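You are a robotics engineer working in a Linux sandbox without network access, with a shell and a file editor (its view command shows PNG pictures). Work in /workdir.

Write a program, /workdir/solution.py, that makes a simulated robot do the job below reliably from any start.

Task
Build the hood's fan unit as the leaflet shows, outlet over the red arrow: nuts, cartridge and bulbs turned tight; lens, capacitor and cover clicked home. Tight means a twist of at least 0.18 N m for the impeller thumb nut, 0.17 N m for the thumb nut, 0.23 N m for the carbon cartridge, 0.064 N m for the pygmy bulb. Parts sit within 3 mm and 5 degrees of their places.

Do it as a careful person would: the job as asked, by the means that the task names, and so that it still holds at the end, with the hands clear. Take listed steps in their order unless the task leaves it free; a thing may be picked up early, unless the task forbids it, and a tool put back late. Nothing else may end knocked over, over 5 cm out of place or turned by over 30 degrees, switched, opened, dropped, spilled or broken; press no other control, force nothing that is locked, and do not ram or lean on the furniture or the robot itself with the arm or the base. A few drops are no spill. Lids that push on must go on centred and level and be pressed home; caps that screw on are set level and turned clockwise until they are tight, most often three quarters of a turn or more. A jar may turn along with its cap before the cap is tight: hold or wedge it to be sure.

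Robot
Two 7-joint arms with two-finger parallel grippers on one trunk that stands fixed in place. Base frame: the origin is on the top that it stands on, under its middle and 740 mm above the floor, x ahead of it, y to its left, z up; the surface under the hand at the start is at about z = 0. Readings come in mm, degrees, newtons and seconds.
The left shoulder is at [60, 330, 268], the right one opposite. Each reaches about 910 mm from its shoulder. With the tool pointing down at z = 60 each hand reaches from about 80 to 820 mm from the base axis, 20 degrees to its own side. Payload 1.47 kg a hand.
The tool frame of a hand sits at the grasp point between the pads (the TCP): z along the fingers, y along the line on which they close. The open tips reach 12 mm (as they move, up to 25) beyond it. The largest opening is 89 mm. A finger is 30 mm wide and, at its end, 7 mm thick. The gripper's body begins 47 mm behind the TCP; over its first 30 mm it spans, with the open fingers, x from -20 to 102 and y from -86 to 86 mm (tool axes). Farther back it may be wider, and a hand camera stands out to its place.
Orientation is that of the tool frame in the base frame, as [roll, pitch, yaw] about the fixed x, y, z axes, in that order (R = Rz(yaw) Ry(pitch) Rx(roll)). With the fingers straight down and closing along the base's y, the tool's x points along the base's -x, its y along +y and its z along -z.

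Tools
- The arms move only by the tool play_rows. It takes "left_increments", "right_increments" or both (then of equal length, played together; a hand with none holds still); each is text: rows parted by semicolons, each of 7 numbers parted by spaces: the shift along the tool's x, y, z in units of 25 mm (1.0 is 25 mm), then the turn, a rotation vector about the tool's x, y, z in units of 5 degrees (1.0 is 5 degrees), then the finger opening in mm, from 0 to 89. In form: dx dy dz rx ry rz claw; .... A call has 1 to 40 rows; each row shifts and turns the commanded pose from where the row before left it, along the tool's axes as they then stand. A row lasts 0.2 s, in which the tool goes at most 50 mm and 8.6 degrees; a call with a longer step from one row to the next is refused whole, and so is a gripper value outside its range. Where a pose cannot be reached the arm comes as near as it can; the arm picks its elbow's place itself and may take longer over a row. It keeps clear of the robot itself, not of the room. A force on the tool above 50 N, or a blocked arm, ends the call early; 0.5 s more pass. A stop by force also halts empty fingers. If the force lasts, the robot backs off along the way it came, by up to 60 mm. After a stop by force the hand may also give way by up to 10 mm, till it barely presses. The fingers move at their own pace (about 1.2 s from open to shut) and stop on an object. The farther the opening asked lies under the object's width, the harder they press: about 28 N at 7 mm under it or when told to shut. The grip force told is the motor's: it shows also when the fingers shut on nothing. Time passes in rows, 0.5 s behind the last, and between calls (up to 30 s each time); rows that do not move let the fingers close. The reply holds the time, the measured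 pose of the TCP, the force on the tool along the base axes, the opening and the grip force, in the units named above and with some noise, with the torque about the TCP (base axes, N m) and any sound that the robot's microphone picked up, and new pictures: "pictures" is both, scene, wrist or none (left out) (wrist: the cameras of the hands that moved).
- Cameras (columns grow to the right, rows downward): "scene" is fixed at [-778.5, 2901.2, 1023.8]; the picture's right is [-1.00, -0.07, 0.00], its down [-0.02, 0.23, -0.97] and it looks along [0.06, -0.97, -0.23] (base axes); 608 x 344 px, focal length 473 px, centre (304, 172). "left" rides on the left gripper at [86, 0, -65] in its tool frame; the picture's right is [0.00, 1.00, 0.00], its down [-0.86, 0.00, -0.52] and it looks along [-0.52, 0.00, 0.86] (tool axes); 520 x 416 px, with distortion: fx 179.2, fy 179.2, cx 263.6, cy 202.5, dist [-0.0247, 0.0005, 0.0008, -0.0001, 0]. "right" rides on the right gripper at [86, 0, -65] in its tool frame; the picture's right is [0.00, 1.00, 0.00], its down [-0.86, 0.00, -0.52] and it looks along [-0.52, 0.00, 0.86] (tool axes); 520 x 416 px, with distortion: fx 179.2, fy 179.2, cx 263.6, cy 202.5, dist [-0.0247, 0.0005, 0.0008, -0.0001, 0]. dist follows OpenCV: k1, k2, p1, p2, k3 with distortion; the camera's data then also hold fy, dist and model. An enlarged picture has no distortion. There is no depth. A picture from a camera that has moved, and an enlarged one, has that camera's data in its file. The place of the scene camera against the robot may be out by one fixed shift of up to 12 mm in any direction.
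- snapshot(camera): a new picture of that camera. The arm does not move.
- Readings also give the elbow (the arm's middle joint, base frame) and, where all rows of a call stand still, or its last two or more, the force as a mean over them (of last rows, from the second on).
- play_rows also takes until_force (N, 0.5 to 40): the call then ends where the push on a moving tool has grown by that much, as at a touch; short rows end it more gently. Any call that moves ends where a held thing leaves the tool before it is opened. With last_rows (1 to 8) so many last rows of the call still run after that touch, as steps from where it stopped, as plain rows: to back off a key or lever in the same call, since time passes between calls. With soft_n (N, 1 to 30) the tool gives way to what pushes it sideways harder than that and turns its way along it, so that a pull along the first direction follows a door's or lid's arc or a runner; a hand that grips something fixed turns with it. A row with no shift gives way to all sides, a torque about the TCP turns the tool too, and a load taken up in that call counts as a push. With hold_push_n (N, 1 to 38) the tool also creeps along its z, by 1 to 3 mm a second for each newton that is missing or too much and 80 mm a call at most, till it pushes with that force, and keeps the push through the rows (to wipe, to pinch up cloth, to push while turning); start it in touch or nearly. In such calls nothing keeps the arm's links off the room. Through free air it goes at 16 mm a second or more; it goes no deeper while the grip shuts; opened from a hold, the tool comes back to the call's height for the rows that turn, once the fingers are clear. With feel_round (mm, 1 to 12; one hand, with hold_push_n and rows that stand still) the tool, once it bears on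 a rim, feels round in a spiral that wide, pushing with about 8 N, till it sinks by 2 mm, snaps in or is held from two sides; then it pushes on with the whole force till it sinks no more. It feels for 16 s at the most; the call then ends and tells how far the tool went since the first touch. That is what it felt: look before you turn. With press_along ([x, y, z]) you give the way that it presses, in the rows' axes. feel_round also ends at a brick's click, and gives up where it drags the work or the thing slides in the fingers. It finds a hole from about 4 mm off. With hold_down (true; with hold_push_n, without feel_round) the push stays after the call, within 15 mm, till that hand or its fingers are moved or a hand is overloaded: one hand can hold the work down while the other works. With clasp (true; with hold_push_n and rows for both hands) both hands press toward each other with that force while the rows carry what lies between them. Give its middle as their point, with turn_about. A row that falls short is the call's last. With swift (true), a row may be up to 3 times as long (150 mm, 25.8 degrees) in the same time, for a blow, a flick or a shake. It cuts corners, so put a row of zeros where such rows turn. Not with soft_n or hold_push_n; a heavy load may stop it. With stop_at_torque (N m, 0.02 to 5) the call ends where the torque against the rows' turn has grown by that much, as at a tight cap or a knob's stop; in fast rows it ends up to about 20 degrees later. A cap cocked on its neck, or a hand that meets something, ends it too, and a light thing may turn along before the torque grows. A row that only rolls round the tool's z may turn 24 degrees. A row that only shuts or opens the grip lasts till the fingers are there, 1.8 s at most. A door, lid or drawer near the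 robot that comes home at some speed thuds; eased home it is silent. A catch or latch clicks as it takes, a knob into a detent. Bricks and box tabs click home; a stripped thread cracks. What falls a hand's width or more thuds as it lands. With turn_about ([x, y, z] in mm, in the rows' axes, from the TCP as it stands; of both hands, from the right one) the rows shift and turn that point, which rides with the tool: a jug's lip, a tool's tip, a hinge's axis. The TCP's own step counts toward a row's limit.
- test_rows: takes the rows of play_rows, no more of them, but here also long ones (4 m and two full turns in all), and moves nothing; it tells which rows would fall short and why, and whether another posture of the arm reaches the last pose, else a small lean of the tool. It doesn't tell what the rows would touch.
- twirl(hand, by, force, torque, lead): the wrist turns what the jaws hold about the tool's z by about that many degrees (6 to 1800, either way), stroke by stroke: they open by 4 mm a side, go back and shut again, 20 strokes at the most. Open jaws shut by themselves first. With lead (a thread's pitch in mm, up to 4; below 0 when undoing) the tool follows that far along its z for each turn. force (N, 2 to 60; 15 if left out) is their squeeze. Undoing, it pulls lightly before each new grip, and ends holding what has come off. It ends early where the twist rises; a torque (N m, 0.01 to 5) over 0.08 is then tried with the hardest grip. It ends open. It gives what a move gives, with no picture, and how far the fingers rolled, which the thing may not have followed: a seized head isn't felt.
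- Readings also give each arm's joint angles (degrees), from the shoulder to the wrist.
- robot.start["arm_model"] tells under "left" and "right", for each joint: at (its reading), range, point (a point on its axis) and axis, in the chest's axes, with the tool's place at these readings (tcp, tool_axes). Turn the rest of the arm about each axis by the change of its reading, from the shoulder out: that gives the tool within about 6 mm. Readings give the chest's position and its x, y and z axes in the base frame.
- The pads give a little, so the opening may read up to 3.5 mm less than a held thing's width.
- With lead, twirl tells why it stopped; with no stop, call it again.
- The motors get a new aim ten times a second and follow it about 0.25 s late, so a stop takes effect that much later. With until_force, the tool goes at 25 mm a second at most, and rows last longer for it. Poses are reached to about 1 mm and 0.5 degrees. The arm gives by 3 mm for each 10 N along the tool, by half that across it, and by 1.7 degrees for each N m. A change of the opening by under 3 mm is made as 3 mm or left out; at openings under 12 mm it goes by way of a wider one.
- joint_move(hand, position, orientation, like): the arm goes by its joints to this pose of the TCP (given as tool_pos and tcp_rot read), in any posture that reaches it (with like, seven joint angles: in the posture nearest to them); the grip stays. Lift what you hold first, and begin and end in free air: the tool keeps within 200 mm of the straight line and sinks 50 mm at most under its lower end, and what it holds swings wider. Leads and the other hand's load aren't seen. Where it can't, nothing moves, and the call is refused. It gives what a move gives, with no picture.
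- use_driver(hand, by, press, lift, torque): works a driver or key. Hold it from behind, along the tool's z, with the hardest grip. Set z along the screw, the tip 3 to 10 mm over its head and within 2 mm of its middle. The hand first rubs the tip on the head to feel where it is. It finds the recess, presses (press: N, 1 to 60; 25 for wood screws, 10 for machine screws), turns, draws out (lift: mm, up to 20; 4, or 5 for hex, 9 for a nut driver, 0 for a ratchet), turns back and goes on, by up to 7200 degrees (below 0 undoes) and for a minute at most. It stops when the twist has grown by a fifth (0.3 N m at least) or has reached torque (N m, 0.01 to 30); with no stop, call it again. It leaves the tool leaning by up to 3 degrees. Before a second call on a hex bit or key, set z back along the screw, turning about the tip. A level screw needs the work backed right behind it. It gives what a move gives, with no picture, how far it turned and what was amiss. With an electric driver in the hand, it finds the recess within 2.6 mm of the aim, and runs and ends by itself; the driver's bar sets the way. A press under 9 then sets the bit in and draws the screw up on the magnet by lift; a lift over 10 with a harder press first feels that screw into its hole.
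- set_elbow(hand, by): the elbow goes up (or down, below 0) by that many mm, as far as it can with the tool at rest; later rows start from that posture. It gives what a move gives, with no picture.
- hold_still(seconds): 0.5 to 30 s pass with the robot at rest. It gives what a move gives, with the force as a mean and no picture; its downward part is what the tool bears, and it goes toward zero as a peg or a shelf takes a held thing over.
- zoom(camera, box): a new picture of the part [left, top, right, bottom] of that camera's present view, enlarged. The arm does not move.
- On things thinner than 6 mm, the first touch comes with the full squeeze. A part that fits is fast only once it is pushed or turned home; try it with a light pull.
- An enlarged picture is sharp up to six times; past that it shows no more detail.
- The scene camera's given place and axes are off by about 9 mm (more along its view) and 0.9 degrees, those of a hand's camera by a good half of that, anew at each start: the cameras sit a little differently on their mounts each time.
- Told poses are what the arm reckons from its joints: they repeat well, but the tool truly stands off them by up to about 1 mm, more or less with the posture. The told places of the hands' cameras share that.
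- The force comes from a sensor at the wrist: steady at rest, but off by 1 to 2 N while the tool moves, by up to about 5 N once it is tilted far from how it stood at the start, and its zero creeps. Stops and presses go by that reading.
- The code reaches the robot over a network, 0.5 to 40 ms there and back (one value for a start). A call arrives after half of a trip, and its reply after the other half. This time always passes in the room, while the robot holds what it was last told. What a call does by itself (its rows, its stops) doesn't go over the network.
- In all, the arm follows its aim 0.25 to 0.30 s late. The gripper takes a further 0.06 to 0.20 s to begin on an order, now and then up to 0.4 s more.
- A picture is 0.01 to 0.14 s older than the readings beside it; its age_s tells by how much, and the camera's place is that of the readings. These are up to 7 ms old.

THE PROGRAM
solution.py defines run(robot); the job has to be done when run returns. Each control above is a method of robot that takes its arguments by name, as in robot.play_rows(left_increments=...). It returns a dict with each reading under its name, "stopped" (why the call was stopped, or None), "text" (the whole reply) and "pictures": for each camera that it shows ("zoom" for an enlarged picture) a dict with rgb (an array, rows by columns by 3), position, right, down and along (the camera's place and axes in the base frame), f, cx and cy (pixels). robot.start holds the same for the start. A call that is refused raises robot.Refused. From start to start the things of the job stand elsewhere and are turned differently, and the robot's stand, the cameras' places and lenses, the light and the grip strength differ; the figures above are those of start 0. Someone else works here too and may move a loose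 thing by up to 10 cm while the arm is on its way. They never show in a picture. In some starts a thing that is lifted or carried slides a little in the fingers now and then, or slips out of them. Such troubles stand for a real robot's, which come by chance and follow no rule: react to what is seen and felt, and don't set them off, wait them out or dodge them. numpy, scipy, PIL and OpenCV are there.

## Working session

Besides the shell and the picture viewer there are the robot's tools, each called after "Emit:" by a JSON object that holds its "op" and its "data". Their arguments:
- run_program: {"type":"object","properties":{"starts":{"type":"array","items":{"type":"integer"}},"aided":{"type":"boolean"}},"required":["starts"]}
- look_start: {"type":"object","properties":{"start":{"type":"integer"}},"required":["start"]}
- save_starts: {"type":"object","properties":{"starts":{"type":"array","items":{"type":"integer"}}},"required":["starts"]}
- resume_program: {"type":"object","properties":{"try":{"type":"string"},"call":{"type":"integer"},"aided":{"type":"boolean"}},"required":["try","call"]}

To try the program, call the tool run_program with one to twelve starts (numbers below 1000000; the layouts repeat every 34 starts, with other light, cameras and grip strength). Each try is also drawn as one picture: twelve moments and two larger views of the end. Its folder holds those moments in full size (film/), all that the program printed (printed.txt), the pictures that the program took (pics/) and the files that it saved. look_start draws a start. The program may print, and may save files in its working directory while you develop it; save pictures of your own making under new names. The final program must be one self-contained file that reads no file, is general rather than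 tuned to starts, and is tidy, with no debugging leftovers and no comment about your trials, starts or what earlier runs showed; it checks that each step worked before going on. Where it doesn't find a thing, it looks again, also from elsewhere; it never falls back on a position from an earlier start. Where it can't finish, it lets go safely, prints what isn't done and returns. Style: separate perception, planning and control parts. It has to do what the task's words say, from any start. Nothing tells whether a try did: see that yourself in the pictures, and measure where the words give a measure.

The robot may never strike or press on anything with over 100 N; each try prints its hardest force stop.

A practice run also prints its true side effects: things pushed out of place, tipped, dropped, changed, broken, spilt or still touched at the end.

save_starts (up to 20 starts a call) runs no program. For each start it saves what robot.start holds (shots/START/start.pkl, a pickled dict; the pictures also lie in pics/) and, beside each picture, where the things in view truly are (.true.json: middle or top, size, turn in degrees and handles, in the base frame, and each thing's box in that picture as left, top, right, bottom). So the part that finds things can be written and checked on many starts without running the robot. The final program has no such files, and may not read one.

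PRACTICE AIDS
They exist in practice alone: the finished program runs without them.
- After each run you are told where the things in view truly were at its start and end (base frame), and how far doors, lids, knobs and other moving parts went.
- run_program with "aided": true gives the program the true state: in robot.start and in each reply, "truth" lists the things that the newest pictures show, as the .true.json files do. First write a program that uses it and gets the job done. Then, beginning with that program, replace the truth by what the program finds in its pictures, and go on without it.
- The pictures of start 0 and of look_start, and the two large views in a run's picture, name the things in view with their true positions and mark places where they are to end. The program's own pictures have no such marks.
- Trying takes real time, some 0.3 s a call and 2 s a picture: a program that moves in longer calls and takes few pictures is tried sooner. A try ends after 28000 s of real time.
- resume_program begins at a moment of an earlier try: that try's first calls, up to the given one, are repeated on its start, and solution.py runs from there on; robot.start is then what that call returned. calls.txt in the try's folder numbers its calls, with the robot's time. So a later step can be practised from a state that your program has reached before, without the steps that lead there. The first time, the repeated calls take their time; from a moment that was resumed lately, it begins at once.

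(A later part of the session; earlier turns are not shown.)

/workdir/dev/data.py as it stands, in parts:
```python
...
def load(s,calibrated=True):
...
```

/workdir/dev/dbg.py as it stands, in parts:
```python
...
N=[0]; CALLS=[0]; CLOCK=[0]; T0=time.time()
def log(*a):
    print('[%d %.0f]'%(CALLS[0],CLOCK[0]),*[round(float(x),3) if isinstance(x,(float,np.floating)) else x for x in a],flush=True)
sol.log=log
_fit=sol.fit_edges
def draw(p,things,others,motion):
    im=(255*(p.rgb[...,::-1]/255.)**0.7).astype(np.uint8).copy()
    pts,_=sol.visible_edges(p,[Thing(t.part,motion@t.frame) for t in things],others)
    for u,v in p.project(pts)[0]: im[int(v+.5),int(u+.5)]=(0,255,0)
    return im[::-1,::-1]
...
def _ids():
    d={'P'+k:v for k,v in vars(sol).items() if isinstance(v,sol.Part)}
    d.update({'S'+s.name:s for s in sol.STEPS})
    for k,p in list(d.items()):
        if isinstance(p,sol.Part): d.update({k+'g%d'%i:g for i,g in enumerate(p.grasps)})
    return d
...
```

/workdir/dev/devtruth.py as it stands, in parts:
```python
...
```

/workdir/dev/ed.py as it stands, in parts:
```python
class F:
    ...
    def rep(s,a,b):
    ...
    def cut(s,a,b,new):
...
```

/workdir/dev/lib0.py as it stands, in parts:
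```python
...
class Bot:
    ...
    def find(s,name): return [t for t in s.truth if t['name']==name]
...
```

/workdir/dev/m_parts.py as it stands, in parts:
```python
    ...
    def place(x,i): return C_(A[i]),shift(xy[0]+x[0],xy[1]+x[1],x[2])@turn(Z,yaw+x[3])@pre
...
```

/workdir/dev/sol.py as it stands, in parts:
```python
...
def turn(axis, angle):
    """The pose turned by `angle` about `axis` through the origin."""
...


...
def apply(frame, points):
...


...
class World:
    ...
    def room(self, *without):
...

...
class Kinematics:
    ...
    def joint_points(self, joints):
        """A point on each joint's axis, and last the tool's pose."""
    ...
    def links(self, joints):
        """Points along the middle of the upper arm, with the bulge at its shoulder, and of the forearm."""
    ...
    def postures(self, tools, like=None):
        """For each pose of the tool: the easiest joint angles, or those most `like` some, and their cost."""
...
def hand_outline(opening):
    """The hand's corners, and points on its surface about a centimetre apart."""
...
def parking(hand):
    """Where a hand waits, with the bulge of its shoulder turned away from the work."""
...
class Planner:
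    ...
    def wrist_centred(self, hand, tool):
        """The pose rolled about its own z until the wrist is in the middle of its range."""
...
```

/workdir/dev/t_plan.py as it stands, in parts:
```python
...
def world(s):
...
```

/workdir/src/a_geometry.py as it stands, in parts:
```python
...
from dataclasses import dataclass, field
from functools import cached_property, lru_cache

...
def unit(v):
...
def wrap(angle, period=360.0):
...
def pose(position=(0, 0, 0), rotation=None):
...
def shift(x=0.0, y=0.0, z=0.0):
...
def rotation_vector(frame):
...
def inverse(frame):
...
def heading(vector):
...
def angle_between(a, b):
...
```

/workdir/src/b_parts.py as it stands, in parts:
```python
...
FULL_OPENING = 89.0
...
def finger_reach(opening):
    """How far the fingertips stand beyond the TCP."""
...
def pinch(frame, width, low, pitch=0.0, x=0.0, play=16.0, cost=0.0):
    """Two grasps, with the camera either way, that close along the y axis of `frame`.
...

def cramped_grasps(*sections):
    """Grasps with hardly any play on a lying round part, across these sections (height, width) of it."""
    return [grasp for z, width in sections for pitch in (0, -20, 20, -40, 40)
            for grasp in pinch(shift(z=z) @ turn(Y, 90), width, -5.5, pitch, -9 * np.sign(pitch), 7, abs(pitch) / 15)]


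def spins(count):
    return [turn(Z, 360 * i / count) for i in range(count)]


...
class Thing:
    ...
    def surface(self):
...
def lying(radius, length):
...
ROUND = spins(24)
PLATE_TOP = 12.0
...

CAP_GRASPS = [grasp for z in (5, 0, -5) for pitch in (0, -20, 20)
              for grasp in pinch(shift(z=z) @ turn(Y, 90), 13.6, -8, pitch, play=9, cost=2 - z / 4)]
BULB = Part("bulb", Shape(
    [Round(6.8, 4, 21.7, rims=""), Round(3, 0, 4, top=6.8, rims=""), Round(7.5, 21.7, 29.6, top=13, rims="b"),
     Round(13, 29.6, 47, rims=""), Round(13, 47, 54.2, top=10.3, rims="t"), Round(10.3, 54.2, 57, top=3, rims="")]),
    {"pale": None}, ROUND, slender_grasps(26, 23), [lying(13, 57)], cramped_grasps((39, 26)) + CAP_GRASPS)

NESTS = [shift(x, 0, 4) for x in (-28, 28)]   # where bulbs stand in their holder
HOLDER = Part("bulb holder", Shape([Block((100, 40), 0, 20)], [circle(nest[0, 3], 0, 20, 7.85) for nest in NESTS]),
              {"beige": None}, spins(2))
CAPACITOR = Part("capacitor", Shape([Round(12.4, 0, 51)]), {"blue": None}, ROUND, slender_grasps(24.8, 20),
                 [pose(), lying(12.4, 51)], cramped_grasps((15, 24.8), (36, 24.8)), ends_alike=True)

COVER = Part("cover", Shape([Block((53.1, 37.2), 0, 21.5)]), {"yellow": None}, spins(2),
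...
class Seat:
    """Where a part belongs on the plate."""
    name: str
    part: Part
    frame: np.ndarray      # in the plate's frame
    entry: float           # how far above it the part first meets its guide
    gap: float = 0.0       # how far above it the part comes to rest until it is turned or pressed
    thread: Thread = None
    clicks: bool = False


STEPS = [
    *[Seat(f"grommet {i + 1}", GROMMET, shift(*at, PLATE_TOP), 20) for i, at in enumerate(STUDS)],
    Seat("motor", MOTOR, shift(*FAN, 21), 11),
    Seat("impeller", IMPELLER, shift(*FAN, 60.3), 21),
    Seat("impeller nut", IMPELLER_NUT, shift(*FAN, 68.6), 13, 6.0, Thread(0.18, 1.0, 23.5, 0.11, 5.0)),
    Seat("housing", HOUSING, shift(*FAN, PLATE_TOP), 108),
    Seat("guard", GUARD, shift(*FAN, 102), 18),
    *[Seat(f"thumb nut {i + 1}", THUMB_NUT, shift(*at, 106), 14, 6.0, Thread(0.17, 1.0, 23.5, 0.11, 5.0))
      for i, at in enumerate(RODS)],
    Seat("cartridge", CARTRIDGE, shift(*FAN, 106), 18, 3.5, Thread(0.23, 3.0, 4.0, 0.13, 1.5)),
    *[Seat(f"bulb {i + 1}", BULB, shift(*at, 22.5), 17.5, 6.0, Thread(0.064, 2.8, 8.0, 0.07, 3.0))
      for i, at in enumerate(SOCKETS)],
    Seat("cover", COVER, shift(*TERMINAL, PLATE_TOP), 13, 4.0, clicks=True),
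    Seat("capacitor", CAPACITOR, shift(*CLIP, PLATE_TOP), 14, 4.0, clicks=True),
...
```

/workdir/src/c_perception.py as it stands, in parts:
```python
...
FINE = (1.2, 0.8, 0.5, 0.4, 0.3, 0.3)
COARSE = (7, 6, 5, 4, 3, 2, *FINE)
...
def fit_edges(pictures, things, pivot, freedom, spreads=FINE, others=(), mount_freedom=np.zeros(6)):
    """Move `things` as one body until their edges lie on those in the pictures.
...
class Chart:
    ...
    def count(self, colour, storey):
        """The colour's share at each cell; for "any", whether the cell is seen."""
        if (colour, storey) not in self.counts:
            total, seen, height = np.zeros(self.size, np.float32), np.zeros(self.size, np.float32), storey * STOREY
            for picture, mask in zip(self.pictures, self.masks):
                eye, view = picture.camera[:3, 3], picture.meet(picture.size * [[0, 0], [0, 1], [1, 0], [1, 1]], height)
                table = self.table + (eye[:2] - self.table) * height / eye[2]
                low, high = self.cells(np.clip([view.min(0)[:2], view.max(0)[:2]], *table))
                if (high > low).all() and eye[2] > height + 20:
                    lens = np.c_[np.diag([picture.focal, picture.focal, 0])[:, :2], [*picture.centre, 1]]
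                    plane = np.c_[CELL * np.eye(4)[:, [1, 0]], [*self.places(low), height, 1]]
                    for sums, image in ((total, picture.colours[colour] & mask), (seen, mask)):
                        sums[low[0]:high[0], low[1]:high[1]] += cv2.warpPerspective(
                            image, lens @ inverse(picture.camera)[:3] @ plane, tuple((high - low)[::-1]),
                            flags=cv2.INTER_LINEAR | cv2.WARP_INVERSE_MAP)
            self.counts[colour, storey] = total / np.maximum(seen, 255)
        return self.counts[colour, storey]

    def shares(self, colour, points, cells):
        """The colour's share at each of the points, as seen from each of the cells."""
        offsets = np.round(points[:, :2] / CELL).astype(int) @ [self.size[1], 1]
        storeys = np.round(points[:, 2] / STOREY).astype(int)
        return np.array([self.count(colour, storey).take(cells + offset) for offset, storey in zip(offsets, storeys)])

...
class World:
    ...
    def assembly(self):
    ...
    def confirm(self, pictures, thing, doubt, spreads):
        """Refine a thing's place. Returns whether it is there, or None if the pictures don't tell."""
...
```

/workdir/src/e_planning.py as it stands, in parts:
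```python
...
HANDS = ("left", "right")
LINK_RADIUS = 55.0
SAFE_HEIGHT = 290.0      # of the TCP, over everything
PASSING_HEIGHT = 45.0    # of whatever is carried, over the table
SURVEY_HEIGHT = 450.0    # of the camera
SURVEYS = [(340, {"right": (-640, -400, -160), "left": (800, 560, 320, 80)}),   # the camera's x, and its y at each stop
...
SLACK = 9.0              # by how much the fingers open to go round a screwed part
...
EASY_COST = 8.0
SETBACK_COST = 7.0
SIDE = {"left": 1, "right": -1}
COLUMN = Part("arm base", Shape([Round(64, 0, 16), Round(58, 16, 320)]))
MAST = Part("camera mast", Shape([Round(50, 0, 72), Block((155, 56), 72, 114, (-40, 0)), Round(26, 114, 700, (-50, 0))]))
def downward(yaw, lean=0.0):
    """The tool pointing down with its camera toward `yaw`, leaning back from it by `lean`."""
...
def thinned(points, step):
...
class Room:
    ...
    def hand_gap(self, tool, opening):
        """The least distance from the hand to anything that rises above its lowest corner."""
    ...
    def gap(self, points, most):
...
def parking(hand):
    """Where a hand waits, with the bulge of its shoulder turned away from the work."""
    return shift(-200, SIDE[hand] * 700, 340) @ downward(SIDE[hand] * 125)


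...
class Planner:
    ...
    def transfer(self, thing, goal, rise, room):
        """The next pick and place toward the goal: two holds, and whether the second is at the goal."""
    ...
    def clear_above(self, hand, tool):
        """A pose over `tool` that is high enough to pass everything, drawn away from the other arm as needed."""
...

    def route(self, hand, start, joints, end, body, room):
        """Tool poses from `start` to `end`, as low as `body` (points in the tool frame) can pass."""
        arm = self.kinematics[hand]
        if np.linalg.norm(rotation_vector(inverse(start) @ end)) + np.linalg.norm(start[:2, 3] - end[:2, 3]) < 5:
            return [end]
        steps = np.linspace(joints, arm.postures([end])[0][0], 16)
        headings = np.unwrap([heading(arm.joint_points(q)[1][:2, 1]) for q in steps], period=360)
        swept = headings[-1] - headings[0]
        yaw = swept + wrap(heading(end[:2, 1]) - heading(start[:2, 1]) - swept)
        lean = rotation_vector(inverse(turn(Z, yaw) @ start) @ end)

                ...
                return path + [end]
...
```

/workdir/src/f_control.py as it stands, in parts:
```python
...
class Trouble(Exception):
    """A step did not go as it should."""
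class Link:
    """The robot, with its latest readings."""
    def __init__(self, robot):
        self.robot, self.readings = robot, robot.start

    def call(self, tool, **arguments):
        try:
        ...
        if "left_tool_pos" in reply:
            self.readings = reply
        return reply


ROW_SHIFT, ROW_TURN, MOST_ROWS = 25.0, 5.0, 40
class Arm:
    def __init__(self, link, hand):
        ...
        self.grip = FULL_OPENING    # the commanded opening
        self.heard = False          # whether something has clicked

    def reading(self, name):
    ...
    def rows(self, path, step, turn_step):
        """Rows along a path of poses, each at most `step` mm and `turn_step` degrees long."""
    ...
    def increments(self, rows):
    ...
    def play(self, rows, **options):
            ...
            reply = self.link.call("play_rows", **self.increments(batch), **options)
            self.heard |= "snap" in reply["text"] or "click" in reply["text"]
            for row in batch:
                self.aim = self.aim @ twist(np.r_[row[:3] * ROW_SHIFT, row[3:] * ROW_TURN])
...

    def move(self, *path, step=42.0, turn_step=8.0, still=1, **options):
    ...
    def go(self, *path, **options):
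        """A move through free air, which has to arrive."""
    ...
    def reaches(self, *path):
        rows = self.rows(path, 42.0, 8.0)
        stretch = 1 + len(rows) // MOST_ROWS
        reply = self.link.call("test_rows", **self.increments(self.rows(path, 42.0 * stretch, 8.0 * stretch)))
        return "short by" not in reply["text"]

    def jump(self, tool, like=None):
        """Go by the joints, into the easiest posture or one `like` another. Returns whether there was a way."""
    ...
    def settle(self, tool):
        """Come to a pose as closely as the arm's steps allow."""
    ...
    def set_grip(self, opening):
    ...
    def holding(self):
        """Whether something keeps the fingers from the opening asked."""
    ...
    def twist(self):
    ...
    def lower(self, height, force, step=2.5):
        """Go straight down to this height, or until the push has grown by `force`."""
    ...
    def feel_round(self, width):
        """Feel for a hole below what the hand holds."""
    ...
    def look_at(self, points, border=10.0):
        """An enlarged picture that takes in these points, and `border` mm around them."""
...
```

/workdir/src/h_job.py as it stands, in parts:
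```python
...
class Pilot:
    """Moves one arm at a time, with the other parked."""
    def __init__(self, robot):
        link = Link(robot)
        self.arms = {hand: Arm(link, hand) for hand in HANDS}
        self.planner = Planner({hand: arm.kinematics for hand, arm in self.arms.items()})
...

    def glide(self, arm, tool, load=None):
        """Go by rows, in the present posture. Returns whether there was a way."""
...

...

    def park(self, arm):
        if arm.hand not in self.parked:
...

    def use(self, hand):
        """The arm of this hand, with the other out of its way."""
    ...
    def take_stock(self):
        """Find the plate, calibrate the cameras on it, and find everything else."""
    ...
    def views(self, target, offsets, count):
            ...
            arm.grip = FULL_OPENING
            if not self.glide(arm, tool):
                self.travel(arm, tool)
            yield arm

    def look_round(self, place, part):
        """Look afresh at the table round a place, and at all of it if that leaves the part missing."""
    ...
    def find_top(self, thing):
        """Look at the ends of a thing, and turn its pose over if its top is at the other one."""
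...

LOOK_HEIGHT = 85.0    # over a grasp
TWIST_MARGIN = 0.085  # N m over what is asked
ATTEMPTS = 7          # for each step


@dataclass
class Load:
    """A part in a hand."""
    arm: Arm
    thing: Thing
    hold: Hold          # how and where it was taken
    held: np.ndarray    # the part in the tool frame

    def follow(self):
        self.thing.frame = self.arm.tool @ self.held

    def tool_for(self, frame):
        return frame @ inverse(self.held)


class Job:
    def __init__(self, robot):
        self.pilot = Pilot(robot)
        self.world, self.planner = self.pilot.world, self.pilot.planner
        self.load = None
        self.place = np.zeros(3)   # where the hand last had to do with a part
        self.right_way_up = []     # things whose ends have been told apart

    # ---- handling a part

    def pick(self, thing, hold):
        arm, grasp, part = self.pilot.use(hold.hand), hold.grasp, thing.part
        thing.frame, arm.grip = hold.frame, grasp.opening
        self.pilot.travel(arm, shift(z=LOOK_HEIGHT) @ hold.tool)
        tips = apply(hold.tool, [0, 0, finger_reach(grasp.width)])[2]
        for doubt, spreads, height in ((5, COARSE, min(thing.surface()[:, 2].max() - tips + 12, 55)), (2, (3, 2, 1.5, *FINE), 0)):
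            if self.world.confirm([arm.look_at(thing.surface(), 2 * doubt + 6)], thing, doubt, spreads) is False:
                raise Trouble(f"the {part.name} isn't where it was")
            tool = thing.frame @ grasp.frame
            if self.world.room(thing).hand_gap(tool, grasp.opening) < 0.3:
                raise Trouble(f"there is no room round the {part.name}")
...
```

```bash
cd /workdir/dev && cat > t_a.py <<'EOF'
from t_plan import *
def mount(W,n):
    for seat in STEPS[:n]:
        W.mounted[seat]=seat.frame
        th=[t for t in W.loose if t.part is seat.part][0]; W.loose.remove(th)
P,W=world(0); mount(W,8); print(W.plate.middle)
seat=STEPS[8]; goal=W.plate.frame@seat.frame; g=seat.part.grasps[0]; room=W.room(); h='right'; K=P.kinematics[h]
m=P.wrist_centred(h,goal@g.frame)
for r in range(-150,151,60):
    t=m@turn(Z,r); q=K.postures([t])[0][0]; up,fore=K.links(q); gr=apply(t,hand_outline(89)[1][::4])
    print(r,room.gap(fore[3:],85),P.idle[h].query(fore)[0].min(),P.idle[h].query(gr)[0].min(),P.idle[h].data[P.idle[h].query(fore)[1][P.idle[h].query(fore)[0].argmin()]],fore[-1])
print(P.kinematics['left'].postures([parking('left')]),P.idle[h].data[:8])
for s in range(34):
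    st=pickle.load(open('/tmp/world%d.pkl'%s,'rb')); f=st[1]
    d=[min(np.hypot(*(apply(f,[*a,0])[:2]-(60,y))) for y in (-330,330)) for a in (*RODS,TERMINAL,CLIP)]
    if min(d)<215: print(s,np.array(d),end='; ')
EOF
OMP_NUM_THREADS=1 timeout 300 python t_a.py
```

```text
[324. 268.  62.]
-150 85 96.83604532434042 50.61892191782437 [118. 356. 385.] [189. 292. 369.]
-90 85 96.83617492909264 36.15619854732291 [118. 356. 385.] [189. 292. 369.]
-30 85 96.83615347127315 32.57700073551146 [118. 356. 385.] [189. 292. 369.]
30 85 96.83744553797742 51.389911834710965 [118. 356. 385.] [189. 292. 369.]
90 85 96.8368476547215 45.40082088955361 [118. 356. 385.] [189. 292. 369.]
150 85 96.83542598526378 46.99111884756636 [118. 356. 385.] [189. 292. 369.]
(array([[-124.,   -5.,   -1.,  104.,   -0.,   81.,    0.]]), array([0.])) [[ 60. 330. 268.]
 [ 81. 344. 268.]
 [102. 358. 268.]
 [122. 372. 268.]
 [122. 372. 268.]
 [121. 368. 297.]
 [120. 364. 326.]
 [119. 360. 356.]]
0 [135. 309. 235. 333.]; 1 [391. 311. 275. 203.]; 2 [403. 323. 286. 215.]; 3 [325. 322. 200. 206.]; 11 [381. 292. 269. 188.]; 12 [346. 236. 246. 145.]; 14 [299. 270. 175. 151.]; 15 [403. 322. 286. 215.]; 17 [296. 343. 183. 239.]; 20 [302. 357. 193. 255.]; 21 [299. 263. 175. 144.]; 23 [259. 293. 138. 188.]; 24 [360. 280. 245. 171.]; 26 [351. 297. 229. 180.]; 27 [366. 316. 243. 199.]; 29 [340. 232. 240. 139.]; 30 [312. 368. 203. 265.]; 31 [299. 303. 174. 188.]; 32 [155. 293. 130. 249.]; 
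```

```bash
cd /workdir/dev && cat > /tmp/e.py <<'EOF'
import sys; sys.path.insert(0,'/workdir/dev')
from ed import F
with F('src/b_parts.py') as f:
    f.cut('def cramped_grasps','def spins','''def cramped_grasps(width, low, places, cost=0.0):
    """Grasps with hardly any play on a lying round part, at these places (height on its axis, pitch)."""
    return [grasp for z, pitch in places
            for grasp in pinch(shift(z=z) @ turn(Y, 90), width, low, pitch, play=6.5, cost=cost + abs(pitch) / 15)]


def pressing(top):
    """The fingertips, a little apart, on the middle of a part's top."""
    return [pinch(pose(), 11, top, pitch, x, play=0, cost=pitch / 3)[0] for pitch, x in ((0, 0), (15, -13), (30, -12))]


''')
    f.cut('CAP_GRASPS = [','BULB = Part','')
    f.rep('[lying(13, 57)], cramped_grasps((39, 26)) + CAP_GRASPS)','''[lying(13, 57)],
    cramped_grasps(26, -5.5, [(39, 0), (30, -20), (48, 20), (30, -40), (48, 40), (55, 0)])
    + cramped_grasps(13.6, -3.8, [(5, 0), (-3, 0), (5, -20), (-5, -20), (-3, -40), (18, 40)], cost=2.0)
    + pinch(shift(z=28.5) @ turn(Y, 90) @ turn(Z, 90), 57, -5.5, play=9, cost=4.0))''')
    f.rep("cramped_grasps((15, 24.8), (36, 24.8)), ends_alike=True)","\n                 cramped_grasps(24.8, -5.5, [(z, pitch) for z in (15, 36) for pitch in (0, -20, 20, -40, 40)]), ends_alike=True)")
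    f.rep("lying(12.4, 51)], \n","lying(12.4, 51)],\n")
    f.rep('''    gap: float = 0.0       # how far above it the part comes to rest until it is turned or pressed
    thread: Thread = None
    clicks: bool = False
''','''    gap: float = 1.8       # how far above it the part may be let go, to be turned or pressed home
    thread: Thread = None
    clicks: bool = False
''')
    f.rep("shift(*at, PLATE_TOP), 20) for","shift(*at, PLATE_TOP), 20, 14.5) for")
    f.rep("13, 6.0, Thread","13, 7.8, Thread"); f.rep("14, 6.0, Thread","14, 7.8, Thread"); f.rep("18, 3.5, Thread","18, 5.3, Thread"); f.rep("17.5, 6.0, Thread","17.5, 7.8, Thread")
    f.s=f.s.replace("4.0, clicks=True","5.0, clicks=True")
with F('src/c_perception.py') as f:
    f.rep("self.counts[colour, storey] = total / np.maximum(seen, 255)","self.counts[colour, storey] = np.float16(total / np.maximum(seen, 255))")
    f.rep("for offset, storey in zip(offsets, storeys)])","for offset, storey in zip(offsets, storeys)],\n                        np.float32)")
with F('src/e_planning.py') as f:
    f.rep("return shift(-200, SIDE[hand] * 700, 340) @ downward(SIDE[hand] * 125)","return shift(-320, SIDE[hand] * 520, 340) @ downward(SIDE[hand] * 150)")
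    f.rep("PASSING_HEIGHT = 45.0    # of whatever is carried, over the table\n","")
    f.cut('    def route(self',None,'''    def route(self, hand, start, joints, end, body, clearance, room):
        """Tool poses from `start` to `end`, as low as `body` (points in the tool frame) can pass; or None."""
        arm = self.kinematics[hand]
        ends = np.array([start[:2, 3], end[:2, 3]]) - arm.shoulder[:2]
        if np.linalg.norm(rotation_vector(inverse(start) @ end)) + math.dist(*ends) < 5:
            return [end]
        if angle_between(*ends) > 115:
            return None
        steps = np.linspace(joints, arm.postures([end])[0][0], 16)
        headings = np.unwrap([heading(arm.joint_points(q)[1][:2, 1]) for q in steps], period=360)
        swept = headings[-1] - headings[0]
        yaw = swept + wrap(heading(end[:2, 1]) - heading(start[:2, 1]) - swept)
        lean = rotation_vector(inverse(turn(Z, yaw) @ start) @ end)

        shares = np.linspace(0, 1, int(max(math.dist(*ends) / 15, abs(yaw) / 6, np.linalg.norm(lean) / 6)) + 2)
        track = ends[0] + shares[:, None] * (ends[1] - ends[0])
        first, last = np.minimum(np.linalg.norm(ends, axis=1), 330)
        least = np.interp(shares, (0, 0.25, 0.75, 1), (first, max(first, last), max(first, last), last))
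        track = arm.shoulder[:2] + unit(track) * np.maximum(np.linalg.norm(track, axis=1), least)[:, None]
        level = [shift(*at) @ turn(Z, s * yaw) @ pose(rotation=start[:3, :3]) @ twist(np.r_[0, 0, 0, s * lean])
                 for at, s in zip(track, shares)]
        lowest = clearance - min(apply(tool, body)[:, 2].min() for tool in level)
        for height in max(min(start[2, 3], end[2, 3]), lowest) + np.arange(0, 280, 20):
            path = [shift(z=height) @ tool for tool in level]
            if (all(room.gap(apply(tool, body), 16) >= (16 if 0.1 < s < 0.9 else 8) for tool, s in zip(path, shares))
                    and self.forearm_passes(arm, path[::4], room)):
                return path + [end]
        return None

    @staticmethod
    def forearm_passes(arm, tools, room):
        joints, costs = arm.postures(tools)
        return all(room.gap(arm.links(q)[1][3:], LINK_RADIUS) >= LINK_RADIUS for q in joints[np.isfinite(costs)])
''')
with F('src/h_job.py') as f:
    f.cut('    def glide(self','    def park(self','''    def glide(self, arm, tool, load=None, onward=()):
        """Go by rows, if the present posture gets there and on through the poses `onward`. Returns whether it did."""
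        body = hand_outline(round(arm.grip))[1]
        if load:
            body = np.r_[body, apply(load.held, thinned(load.thing.part.shape.surface, 10))]
        path = self.planner.route(arm.hand, arm.aim, arm.joints, tool, body, CARRYING_HEIGHT if load else PASSING_HEIGHT,
                                  self.world.room(load and load.thing))
        if path is None or not arm.reaches(*path, *onward):
            log("no glide", path is None)
            return False
        arm.go(*path, step=35 if load else 45)
        return True

    def rise(self, arm, load=None):
        above = self.planner.clear_above(arm.hand, arm.aim)
        if np.linalg.norm(above[:3, 3] - arm.aim[:3, 3]) > 20 and not self.glide(arm, above, load):
            arm.move(shift(z=above[2, 3] - arm.aim[2, 3]) @ arm.aim, above)

    def swing(self, arm, tool, like=None):
        """Go by the joints from one high pose to another."""
        side = SIDE[arm.hand]
        if not (arm.jump(tool, like) or any(arm.jump(shift(x, side * y, 340) @ downward(side * 45)) and arm.jump(tool, like)
                                            for x, y in ((330, 560), (400, 200)))):
            raise Trouble(f"the {arm.hand} arm found no way")

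    def travel(self, arm, tool, load=None, onward=()):
        """Take the hand to a pose from which it can go `onward`: directly, or else over everything."""
        if not self.glide(arm, tool, load, onward):
            self.rise(arm, load)
            self.swing(arm, self.planner.clear_above(arm.hand, tool), arm.kinematics.postures([tool, *onward])[0][-1])
            if not self.glide(arm, tool, load, onward):
                raise Trouble(f"the {arm.hand} arm found no way down")

''')
    f.rep('''def log(*a):
    pass

''','''def log(*a):
    pass


PASSING_HEIGHT = 105.0   # of an empty hand, over the table
CARRYING_HEIGHT = 45.0   # of a part, so that it hasn't far to fall

''')
    f.rep('''            if not self.glide(arm, tool):
                self.travel(arm, tool)
            yield arm''','''            self.travel(arm, tool)
            yield arm''')
    f.cut('LOOK_HEIGHT = 85.0',None,'''LOOK_HEIGHT = 85.0    # over a grasp
SEATED = 2.4          # how far above its seat a part may seem to be
CLICK_FORCES = (30, 39)
PATIENCE = 8          # troubles in one step


@dataclass
class Load:
    """A part in a hand."""
    arm: Arm
    thing: Thing
    hold: Hold          # how and where it was taken
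    held: np.ndarray    # the part in the tool frame

    def follow(self):
        self.thing.frame = self.arm.tool @ self.held

    def tool_for(self, frame):
        return frame @ inverse(self.held)

    def check(self):
        if not self.arm.holding():
            raise Trouble(f"the {self.thing.part.name} slipped out")


class Handler:
    """Takes parts up, carries them and puts them where they belong."""

    def __init__(self, pilot):
        self.pilot, self.world, self.planner = pilot, pilot.world, pilot.planner
        self.arm, self.load = None, None
        self.target = None   # the pose at which the hand has its present task

    def reach(self, hand, tool, opening, height):
        """Take an empty hand to a height over a pose."""
        self.arm, self.target = self.pilot.use(hand), tool
        self.arm.grip = opening
        self.pilot.travel(self.arm, shift(z=height) @ tool, onward=[tool])

    def pick(self, thing, hold):
        grasp, part, thing.frame = hold.grasp, thing.part, hold.frame
        self.reach(hold.hand, hold.tool, grasp.opening, LOOK_HEIGHT)
        tips = apply(hold.tool, [0, 0, finger_reach(grasp.width)])[2]
        arm, hover = self.arm, min(thing.surface()[:, 2].max() - tips + 12, 55)
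        for doubt, spreads in ((5, COARSE), (2, (3, 2, 1.5, *FINE))):
            if self.world.confirm([arm.look_at(thing.surface(), 2 * doubt + 6)], thing, doubt, spreads) is False:
                self.target = None
                raise Trouble(f"the {part.name} isn't where it was")
            tool = thing.frame @ grasp.frame
            if self.world.room(thing).hand_gap(tool, grasp.opening) < -0.5:
                raise Trouble(f"there is no room round the {part.name}")
            if math.dist((shift(z=hover) @ tool)[:3, 3], arm.tool[:3, 3]) > 1.2:
                arm.settle(shift(z=hover) @ tool)
        arm.lower(tool[2, 3], 6, step=5)
        if arm.tool[2, 3] - tool[2, 3] > 3.5:
            raise Trouble(f"the fingers were stopped above the {part.name}")
        arm.set_grip(grasp.width - part.squeeze)
        log("gripped", arm.tool[:3, 3] - tool[:3, 3], arm.width, grasp.width, arm.reading("grasp_force"), arm.reading("ft_force"))
        if not arm.holding() or abs(arm.width - grasp.width) > 3.5:
            arm.set_grip(grasp.opening)
            raise Trouble(f"the fingers missed the {part.name}")
        self.world.confirm([arm.look_at(thing.surface(), 9)], thing, 1.5, (2, 1.5, *FINE))
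        hold.frame = thing.frame
        self.load = Load(arm, thing, hold, inverse(arm.tool) @ thing.frame)
        arm.go(shift(z=30) @ arm.aim, step=12)
        self.load.check()

    def carry(self, frame, height):
        """Take the part in the hand to a height over a pose. Returns a picture from which its hold is measured anew."""
        load, arm, thing = self.load, self.arm, self.load.thing
        self.target = load.tool_for(frame)
        self.pilot.travel(arm, shift(z=height) @ self.target, load, [self.target])
        load.check()
        load.follow()
        picture = arm.look_at(thing.surface(), 14)
        for freedom, spreads in (([0.7, 0.3, 1.5, 0.7, 2.5, 0.7], (3, 2.5, 2, 1.5, *FINE)),
                                 ([4, 0.4, 6, 1, 10, 1], (10, 8, *COARSE))):
            fit = fit_edges([picture], [thing], arm.tool, freedom, spreads, self.world.things(thing))
            change = inverse(arm.tool) @ fit.motion @ arm.tool
            log("in hand", change[:3, 3], rotation_vector(change), fit.support, fit.points)
            if fit.support > 0.5:
                thing.frame = fit.motion @ thing.frame
                break
        load.held = inverse(arm.tool) @ thing.frame
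        return picture

    def let_go(self):
        self.arm.set_grip(self.load.hold.grasp.opening)
        self.load = None
        self.withdraw()

    def withdraw(self):
        self.arm.move(shift(z=60) @ self.arm.aim, step=20)

    def set_down(self, frame):
        self.carry(frame, 15)
        tool = self.load.tool_for(frame)
        self.arm.go(shift(z=7) @ tool)
        self.arm.lower(tool[2, 3] - 5, 3, step=2)
        log("set down", self.arm.tool[2, 3] - tool[2, 3])
        self.load.thing.frame = frame
        self.let_go()

    def insert(self, seat, frame):
        """Put the part in the hand on its seat, spun like `frame`. Returns how far above the seat it rests."""
        load, arm, plate = self.load, self.arm, self.world.plate
        spun = inverse(plate.frame) @ frame
        for width in (3, 5, 7):
            close = self.carry(plate.frame @ spun, seat.entry + 12)
            fit = fit_edges([close, arm.look_at(plate.surface(), 0)], self.world.assembly(), plate.frame,
                            [2, 2, 1, 0, 0, 0.8], (3, 2, 1.5, *FINE), [load.thing])
            log("plate", apply(fit.motion, frame[:3, 3]) - frame[:3, 3], rotation_vector(fit.motion), fit.support, fit.points)
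            if fit.support < 0.4:
                raise Trouble("the plate isn't where it was")
            plate.frame = fit.motion @ plate.frame
            tool = load.tool_for(plate.frame @ spun)
            arm.settle(shift(z=seat.entry + 4) @ tool)
            for force, feeling in ((4, False), (8, False), (8, True)):
                if feeling:
                    arm.feel_round(width)
                arm.lower(tool[2, 3] - 3, force)
                log("pushed", force, feeling, arm.tool[:3, 3] - tool[:3, 3], arm.reading("ft_force"))
                load.check()
                if arm.tool[2, 3] - tool[2, 3] < seat.gap:
                    load.follow()
                    return arm.tool[2, 3] - tool[2, 3]
            arm.go(shift(z=seat.entry + 12 + tool[2, 3] - arm.aim[2, 3]) @ arm.aim, step=8)
        raise Trouble(f"the {seat.part.name} doesn't go in")

    def press(self, thing, seat, forces):
        """Press on a part with the fingertips, with each of the forces in turn until it clicks."""
        top = thing.part.shape.high[2]
        holds = self.planner.holds(pressing(top), ROUND, self.world.plate.frame @ seat.frame, self.world.room(thing))
        if not holds:
            raise Trouble(f"there is no room to press on the {thing.part.name}")
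        hold = min(holds.values(), key=lambda hold: hold.cost + HANDOVER_COST * (hold.hand != self.arm.hand))
        self.reach(hold.hand, hold.tool, hold.grasp.opening, seat.gap + 22)
        self.arm.set_grip(hold.grasp.opening)
        self.arm.settle(shift(z=seat.gap + 10) @ hold.tool)
        for force in forces:
            reply = self.arm.lower(hold.tool[2, 3] - 3 - force / 2.2, force, step=2)
            log("pressed", force, self.arm.tool[:3, 3] - hold.tool[:3, 3], self.arm.reading("ft_force"), bool(reply["stopped"]))
            if self.arm.link.clicked:
                break
        self.arm.move(shift(z=25) @ self.arm.aim, step=12)
        self.arm.grip = FULL_OPENING / 2
        self.withdraw()

    def measure(self, thing):
        """Measure the height of a part on its guide. Returns whether it was seen there."""
        fit = fit_edges([self.arm.look_at(thing.surface(), 12)], [thing], thing.frame, [0.4, 0.4, 3, 0, 0, 0],
                        (3, 2, 1.5, *FINE), self.world.things(thing))
        log("measured", fit.support, fit.points)
        if fit.support > 0.33:
            thing.frame = fit.motion @ thing.frame
        return fit.support > 0.33

    def make_safe(self):
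        """After a trouble: put down what is held, or forget what has been lost, and draw the hand back."""
        load = self.load
        if load and self.arm.holding():
            self.set_down(load.hold.frame)
        elif self.arm:
            if load:
                load.follow()
                self.world.loose.remove(load.thing)
                self.load = None
            self.withdraw()


class Turning:
    """Turns the part in the hand down its thread, stroke by stroke."""

    def __init__(self, handler, seat):
        self.handler, self.thread, self.thing = handler, seat.thread, handler.load.thing
        self.grasp, self.goal = seat.part.grasps[0], handler.world.plate.frame @ seat.frame
        self.thing.frame = pose(self.thing.frame[:3, 3]) @ turn(Z, heading(self.thing.frame[:2, 0]))
        sweeps = [handler.planner.sweep(hand, self.goal @ self.grasp.frame, self.grasp.width + SLACK,
                                        handler.world.room(self.thing), 40) for hand in HANDS]
        if not any(sweeps):
            raise Trouble(f"there is no room to turn the {seat.part.name}")
        self.sweep = min(filter(None, sweeps), key=lambda sweep: sweep.cost + HANDOVER_COST * (sweep.hand != self.arm.hand))
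        self.zeros = []   # the twist that the wrist reads with nothing to turn
        log("sweep", self.sweep.hand, self.sweep.first, self.sweep.last, self.sweep.cost)

    @property
    def arm(self):
        return self.handler.arm

    @property
    def roll(self):
        return self.sweep.roll(self.arm.aim)

    def next_grip(self):
        """The pose from which the longest stroke can be made."""
        sweep, symmetry = self.sweep, self.thing.part.symmetry
        ahead = (sweep.roll(self.thing.frame @ self.grasp.frame) - sweep.first) % (360 / len(symmetry))
        tool = pose(self.thing.frame[:3, 3] - self.goal[:3, 3]) @ sweep.tool
        return tool @ turn(Z, sweep.first + (0 if symmetry is ROUND else ahead))

    def grip(self):
        self.zeros.append(self.arm.twist())
        self.arm.set_grip(self.grasp.width - self.thing.part.squeeze)
        if not self.arm.holding():
            raise Trouble(f"the {self.thing.part.name} isn't on its thread")

    def take_hold(self):
        """Keep the present hold if it serves for turning; else take the part anew, from straight above."""
        handler, sweep = self.handler, self.sweep
        if sweep.hand == self.arm.hand and self.arm.aim[2, 2] < -0.99 and sweep.first <= self.roll <= sweep.last:
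            handler.load = None
            self.zeros.append(self.arm.twist())
            return
        handler.let_go()
        handler.reach(sweep.hand, self.next_grip(), self.grasp.opening, 45)
        handler.measure(self.thing)
        self.arm.settle(shift(z=35) @ self.next_grip())
        self.arm.lower(self.next_grip()[2, 3], 6, step=5)
        self.grip()

    def wind_back(self):
        self.arm.set_grip(self.grasp.width + SLACK)
        self.handler.measure(self.thing)
        self.arm.roll(self.sweep.roll(self.next_grip()) - self.roll)
        self.arm.go(self.next_grip())
        self.grip()
        log("stroke", self.thing.frame[:3, 3] - self.goal[:3, 3], self.arm.width, self.zeros[-1])

    def is_tight(self, twists):
        """Whether these twists, one for each small step, show the thread's end: by their peak or by slipping fingers."""
        over = np.array(twists) - self.thread.twist
        return bool(over[-1] > 0.16 or min(over[-2:]) > 0.06 or len(over) > 15 and np.median(over[-12:]) > 0.01)

    def tighten(self):
        """Returns whether the part got tight."""
        thread, twists, snug = self.thread, [0.0], False
        self.take_hold()
        try:
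            for _ in range(90):
                if self.sweep.last - self.roll < 8:
                    self.wind_back()
                start = self.roll
                if snug:
                    self.arm.roll(thread.step, still=2)
                    twists.append(self.arm.twist() - np.median(self.zeros))
                    snug = len(twists) < 4 or max(twists[-3:]) > 0.035 + 0.1 * thread.twist
                else:
                    reply = self.arm.roll(self.sweep.last - start, thread.pitch, thread.pace, stop_at_torque=thread.snug)
                    snug, twists = bool(reply["stopped"]), [0.0]
                log("turned", self.sweep.roll(self.arm.tool) - start, snug, twists[-1], self.arm.reading("ft_force"))
                self.thing.frame = self.thing.frame @ turn(Z, start - self.roll)
                if self.is_tight(twists):
                    return True
            return False
        finally:
            self.arm.set_grip(self.grasp.width + SLACK)
            self.handler.withdraw()


class Job:
    def __init__(self, robot):
        self.pilot = Pilot(robot)
        self.handler = Handler(self.pilot)
        self.world, self.planner = self.pilot.world, self.pilot.planner
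        self.thing = None        # the part that is being worked on
        self.right_way_up = []   # things whose ends have been told apart

    def choose(self, seat):
        """The nearest part for a seat that can be taken, with its next pick and place."""
        goal = self.world.plate.frame @ seat.frame
        things = [thing for thing in self.world.loose if thing.part is seat.part]
        for self.thing in sorted(things, key=lambda thing: math.dist(thing.middle, goal[:3, 3])):
            if seat.part.ends_alike and self.thing not in self.right_way_up:
                self.pilot.find_top(self.thing)
                self.right_way_up.append(self.thing)
            plan = self.planner.transfer(self.thing, goal, seat.entry + 15, self.world.room(self.thing))
            if plan:
                return plan
        raise Trouble(f"there is no way to take the {seat.part.name}" if things else f"the {seat.part.name} wasn't found")

    def attempt(self, seat):
        """Take a part one move on toward its seat, and fit it if that move gets it there."""
        handler, link = self.handler, self.pilot.link
        taking, placing, final = self.choose(seat)
        thing = self.thing
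        log("==", seat.name, taking.hand, (seat.part.grasps + seat.part.last_resorts).index(taking.grasp), taking.cost, placing.cost, final)
        handler.pick(thing, taking)
        if not final:
            handler.set_down(placing.frame)
            return
        link.clicked = False
        height = handler.insert(seat, placing.frame)
        if seat.thread:
            fast = Turning(handler, seat).tighten()
        else:
            handler.let_go()
            if not link.clicked if seat.clicks else height > SEATED - 0.6:
                handler.press(thing, seat, CLICK_FORCES if seat.clicks else (8,))
            fast = link.clicked or not seat.clicks
        self.verify(thing, seat, fast)

    def verify(self, thing, seat, fast):
        """Count the part as fitted if it is fast and is seen on its seat."""
        goal = self.world.plate.frame @ seat.frame
        spin = turn(Z, heading(thing.frame[:2, 0]) - heading(goal[:2, 0]))
        thing.frame = goal @ spin
        seen = self.handler.measure(thing)
        log("fitted", seat.name, fast, seen, thing.frame[:3, 3] - goal[:3, 3])
        if not seen:
            raise Trouble(f"the {seat.part.name} isn't on its seat")
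        if not fast or thing.frame[2, 3] - goal[2, 3] > SEATED:
            raise Trouble(f"the {seat.part.name} isn't home")
        self.world.loose.remove(thing)
        self.world.mounted[seat] = seat.frame @ spin

    def fit(self, seat):
        """Carry out one step of the leaflet, looking afresh after each trouble."""
        troubles, unsure = 0, False
        for _ in range(3 * PATIENCE):
            try:
                if unsure:
                    self.handler.make_safe()
                    self.pilot.look_round((self.thing or self.world.plate).middle, seat.part)
                    unsure = False
                self.attempt(seat)
            except Trouble as trouble:
                print(f"{seat.name}: {trouble}")
                troubles, unsure = troubles + 1, True
                if self.handler.target is not None:
                    self.planner.setbacks.append((self.handler.arm.hand, self.handler.target))
            self.handler.target = None
            if seat in self.world.mounted:
                return
            if troubles == PATIENCE:
                break
        raise Trouble(f"the {seat.name} couldn't be fitted")

    def finish(self):
        """Leave the hands empty and clear of the work."""
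        steps = [partial(self.pilot.park, arm) for arm in self.pilot.arms.values()]
        for step in [self.handler.make_safe] * bool(self.handler.load) + steps:
            try:
                step()
            except Trouble as trouble:
                print(f"While clearing away: {trouble}")

    def run(self):
        try:
            self.pilot.take_stock()
            for seat in STEPS:
                self.fit(seat)
        except Trouble as trouble:
            print(f"Giving up: {trouble}")
        self.finish()
        undone = [seat.name for seat in STEPS if seat not in self.world.mounted]
        print("Not done: " + ", ".join(undone) if undone else "The fan unit is built.")


def run(robot):
    Job(robot).run()
''')
    f.rep('''        link = Link(robot)
        self.arms = {hand: Arm(link, hand) for hand in HANDS}''','''        self.link = Link(robot)
        self.arms = {hand: Arm(self.link, hand) for hand in HANDS}''')
with F('src/e_planning.py') as f:
    f.rep("SETBACK_COST = 7.0\n","SETBACK_COST = 7.0\nHANDOVER_COST = 3.0\n")
with F('src/a_geometry.py') as f:
    f.rep("cached_property, lru_cache","cached_property, lru_cache, partial")
with F('src/f_control.py') as f:
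    f.rep("        self.robot, self.readings = robot, robot.start\n","        self.robot, self.readings = robot, robot.start\n        self.clicked = False   # whether a catch has been heard\n")
    f.rep("            self.readings = reply\n","            self.readings = reply\n            self.clicked |= any(\"snap\" in line or \"click\" in line for line in reply[\"text\"].splitlines() if \"heard\" in line)\n")
    f.rep("        self.heard = False          # whether something has clicked\n","")
    f.rep("""            self.heard |= "snap" in reply["text"] or "click" in reply["text"]\n""","")
    f.rep('''        rows = self.rows(path, 42.0, 8.0)
        stretch = 1 + len(rows) // MOST_ROWS
        reply = self.link.call("test_rows", **self.increments(self.rows(path, 42.0 * stretch, 8.0 * stretch)))
''','''        stretch = 1 + len(self.rows(path, 42.0, 8.0)) // MOST_ROWS
        reply = self.link.call("test_rows", **self.increments(self.rows(path, 42.0 * stretch, 8.0 * stretch)))
        if "short by" in reply["text"]: log("test_rows", reply["text"][reply["text"].find("(row"):][:150])
''')
EOF
python /tmp/e.py; python build.py; sed -i "s/def link(job): .*/def link(job): return job.pilot.link/; s/for i,g in enumerate(p.grasps)/for i,g in enumerate(p.grasps+p.last_resorts)/" dbg.py; sed -i "s/    d={'P'+k:v for k,v in vars(sol).items() if isinstance(v,sol.Part)}/    d={'P'+k:v for k,v in vars(sol).items() if isinstance(v,sol.Part)}; d['ROUND']=sol.ROUND/" dbg.py;  (OMP_NUM_THREADS=1 timeout 400 python t_plan.py 0 10 32 > /tmp/pa.txt 2>&1 & OMP_NUM_THREADS=1 timeout 400 python t_plan.py 24 23 29 > /tmp/pb.txt 2>&1; wait); cat /tmp/pa.txt /tmp/pb.txt
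```

```text
0 91s housing: l8 7,13 | thumb nut 1: r3 3,3 > SWEEP 0 | capacitor: l11 0,0 > l3 1,1 | lens: r20 1,1 > l16 3,3
10 84s bulb 1: r29 16,3 > r3 2,1 | bulb 2: l8 1,1 > l3 1,1 | capacitor: r8 1,1 > r3 1,1 | lens: r12 2,1 > r23 3,3
32 83s cover: NONE at [ 507. -239.   11.] | capacitor: r15 3,1 > r3 1,1 | lens: r19 1,1 > r10 3,3
24 86s bulb 2: r35 5,4 > r3 1,1 | lens: r12 1,1 > r23 3,3
23 55s bulb 1: l21 4,0 > r6 1,1 | cover: l5 5,16
29 87s bulb 1: r25 2,2 > r5 1,1 | bulb 2: r8 1,1 > r3 1,1 | lens: r14 1,1 > r23 3,3
```

```bash
cd /workdir/dev && cat > t_a.py <<'EOF'
from t_plan import *
np.set_printoptions(precision=1)
def mount(W,n):
    for seat in STEPS[:n]:
        W.mounted[seat]=seat.frame
        th=[t for t in W.loose if t.part is seat.part][0]; W.loose.remove(th)
def why(P,h,t,room,op):
    K=P.kinematics[h]; q,c=K.postures([t]); q=q[0]; up,fore=K.links(q); gr=apply(t,hand_outline(89)[1][::4])
    return 'c %.0f hand %.0f fore-room %.0f fore-idle %.0f grip-idle %.0f grip-upper %.0f'%(c[0],room.hand_gap(t,op),room.gap(fore[3:],85)-47,P.idle[h].query(fore)[0].min()-110,P.idle[h].query(gr)[0].min()-55,cKDTree(up).query(gr)[0].min()-55)
P,W=world(0); mount(W,8)
seat=STEPS[8]; goal=W.plate.frame@seat.frame; g=seat.part.grasps[0]; room=W.room(); h='right'
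m=P.wrist_centred(h,goal@g.frame)
for r in range(-150,151,60): print(r,why(P,h,m@turn(Z,r),room,34))
for s in (32,23):
    P,W=world(s); mount(W,13); seat=STEPS[13]; goal=W.plate.frame@seat.frame; room=W.room(); print(s,goal[:3,3],heading(goal[:2,0]))
    for i,g in enumerate(COVER.grasps):
        for sp in COVER.symmetry:
            t=goal@sp@g.frame
            if room.hand_gap(t,g.opening)>1:
                for h in HANDS:
                    if P.kinematics[h].postures([t])[1][0]<99: print(i,h,round(heading(t[:2,0])),why(P,h,t,room,g.opening))
EOF
OMP_NUM_THREADS=1 timeout 300 python t_a.py
```

```text
-150 c 0 hand 9 fore-room 38 fore-idle 1 grip-idle 12 grip-upper 386
-90 c 0 hand -7 fore-room 38 fore-idle 1 grip-idle -14 grip-upper 384
-30 c 0 hand 9 fore-room 38 fore-idle 1 grip-idle 3 grip-upper 386
30 c 0 hand 9 fore-room 38 fore-idle 1 grip-idle 13 grip-upper 389
90 c 0 hand 14 fore-room 38 fore-idle 1 grip-idle 15 grip-upper 390
150 c 0 hand 9 fore-room 38 fore-idle 1 grip-idle 15 grip-upper 390
32 [ 189.2 -320.9   12. ] -1.0638480547379698
23 [198.4 329.6  12. ] -87.06097965308305
5 left 93 c 9 hand 4 fore-room 23 fore-idle 274 grip-idle 631 grip-upper 28
```

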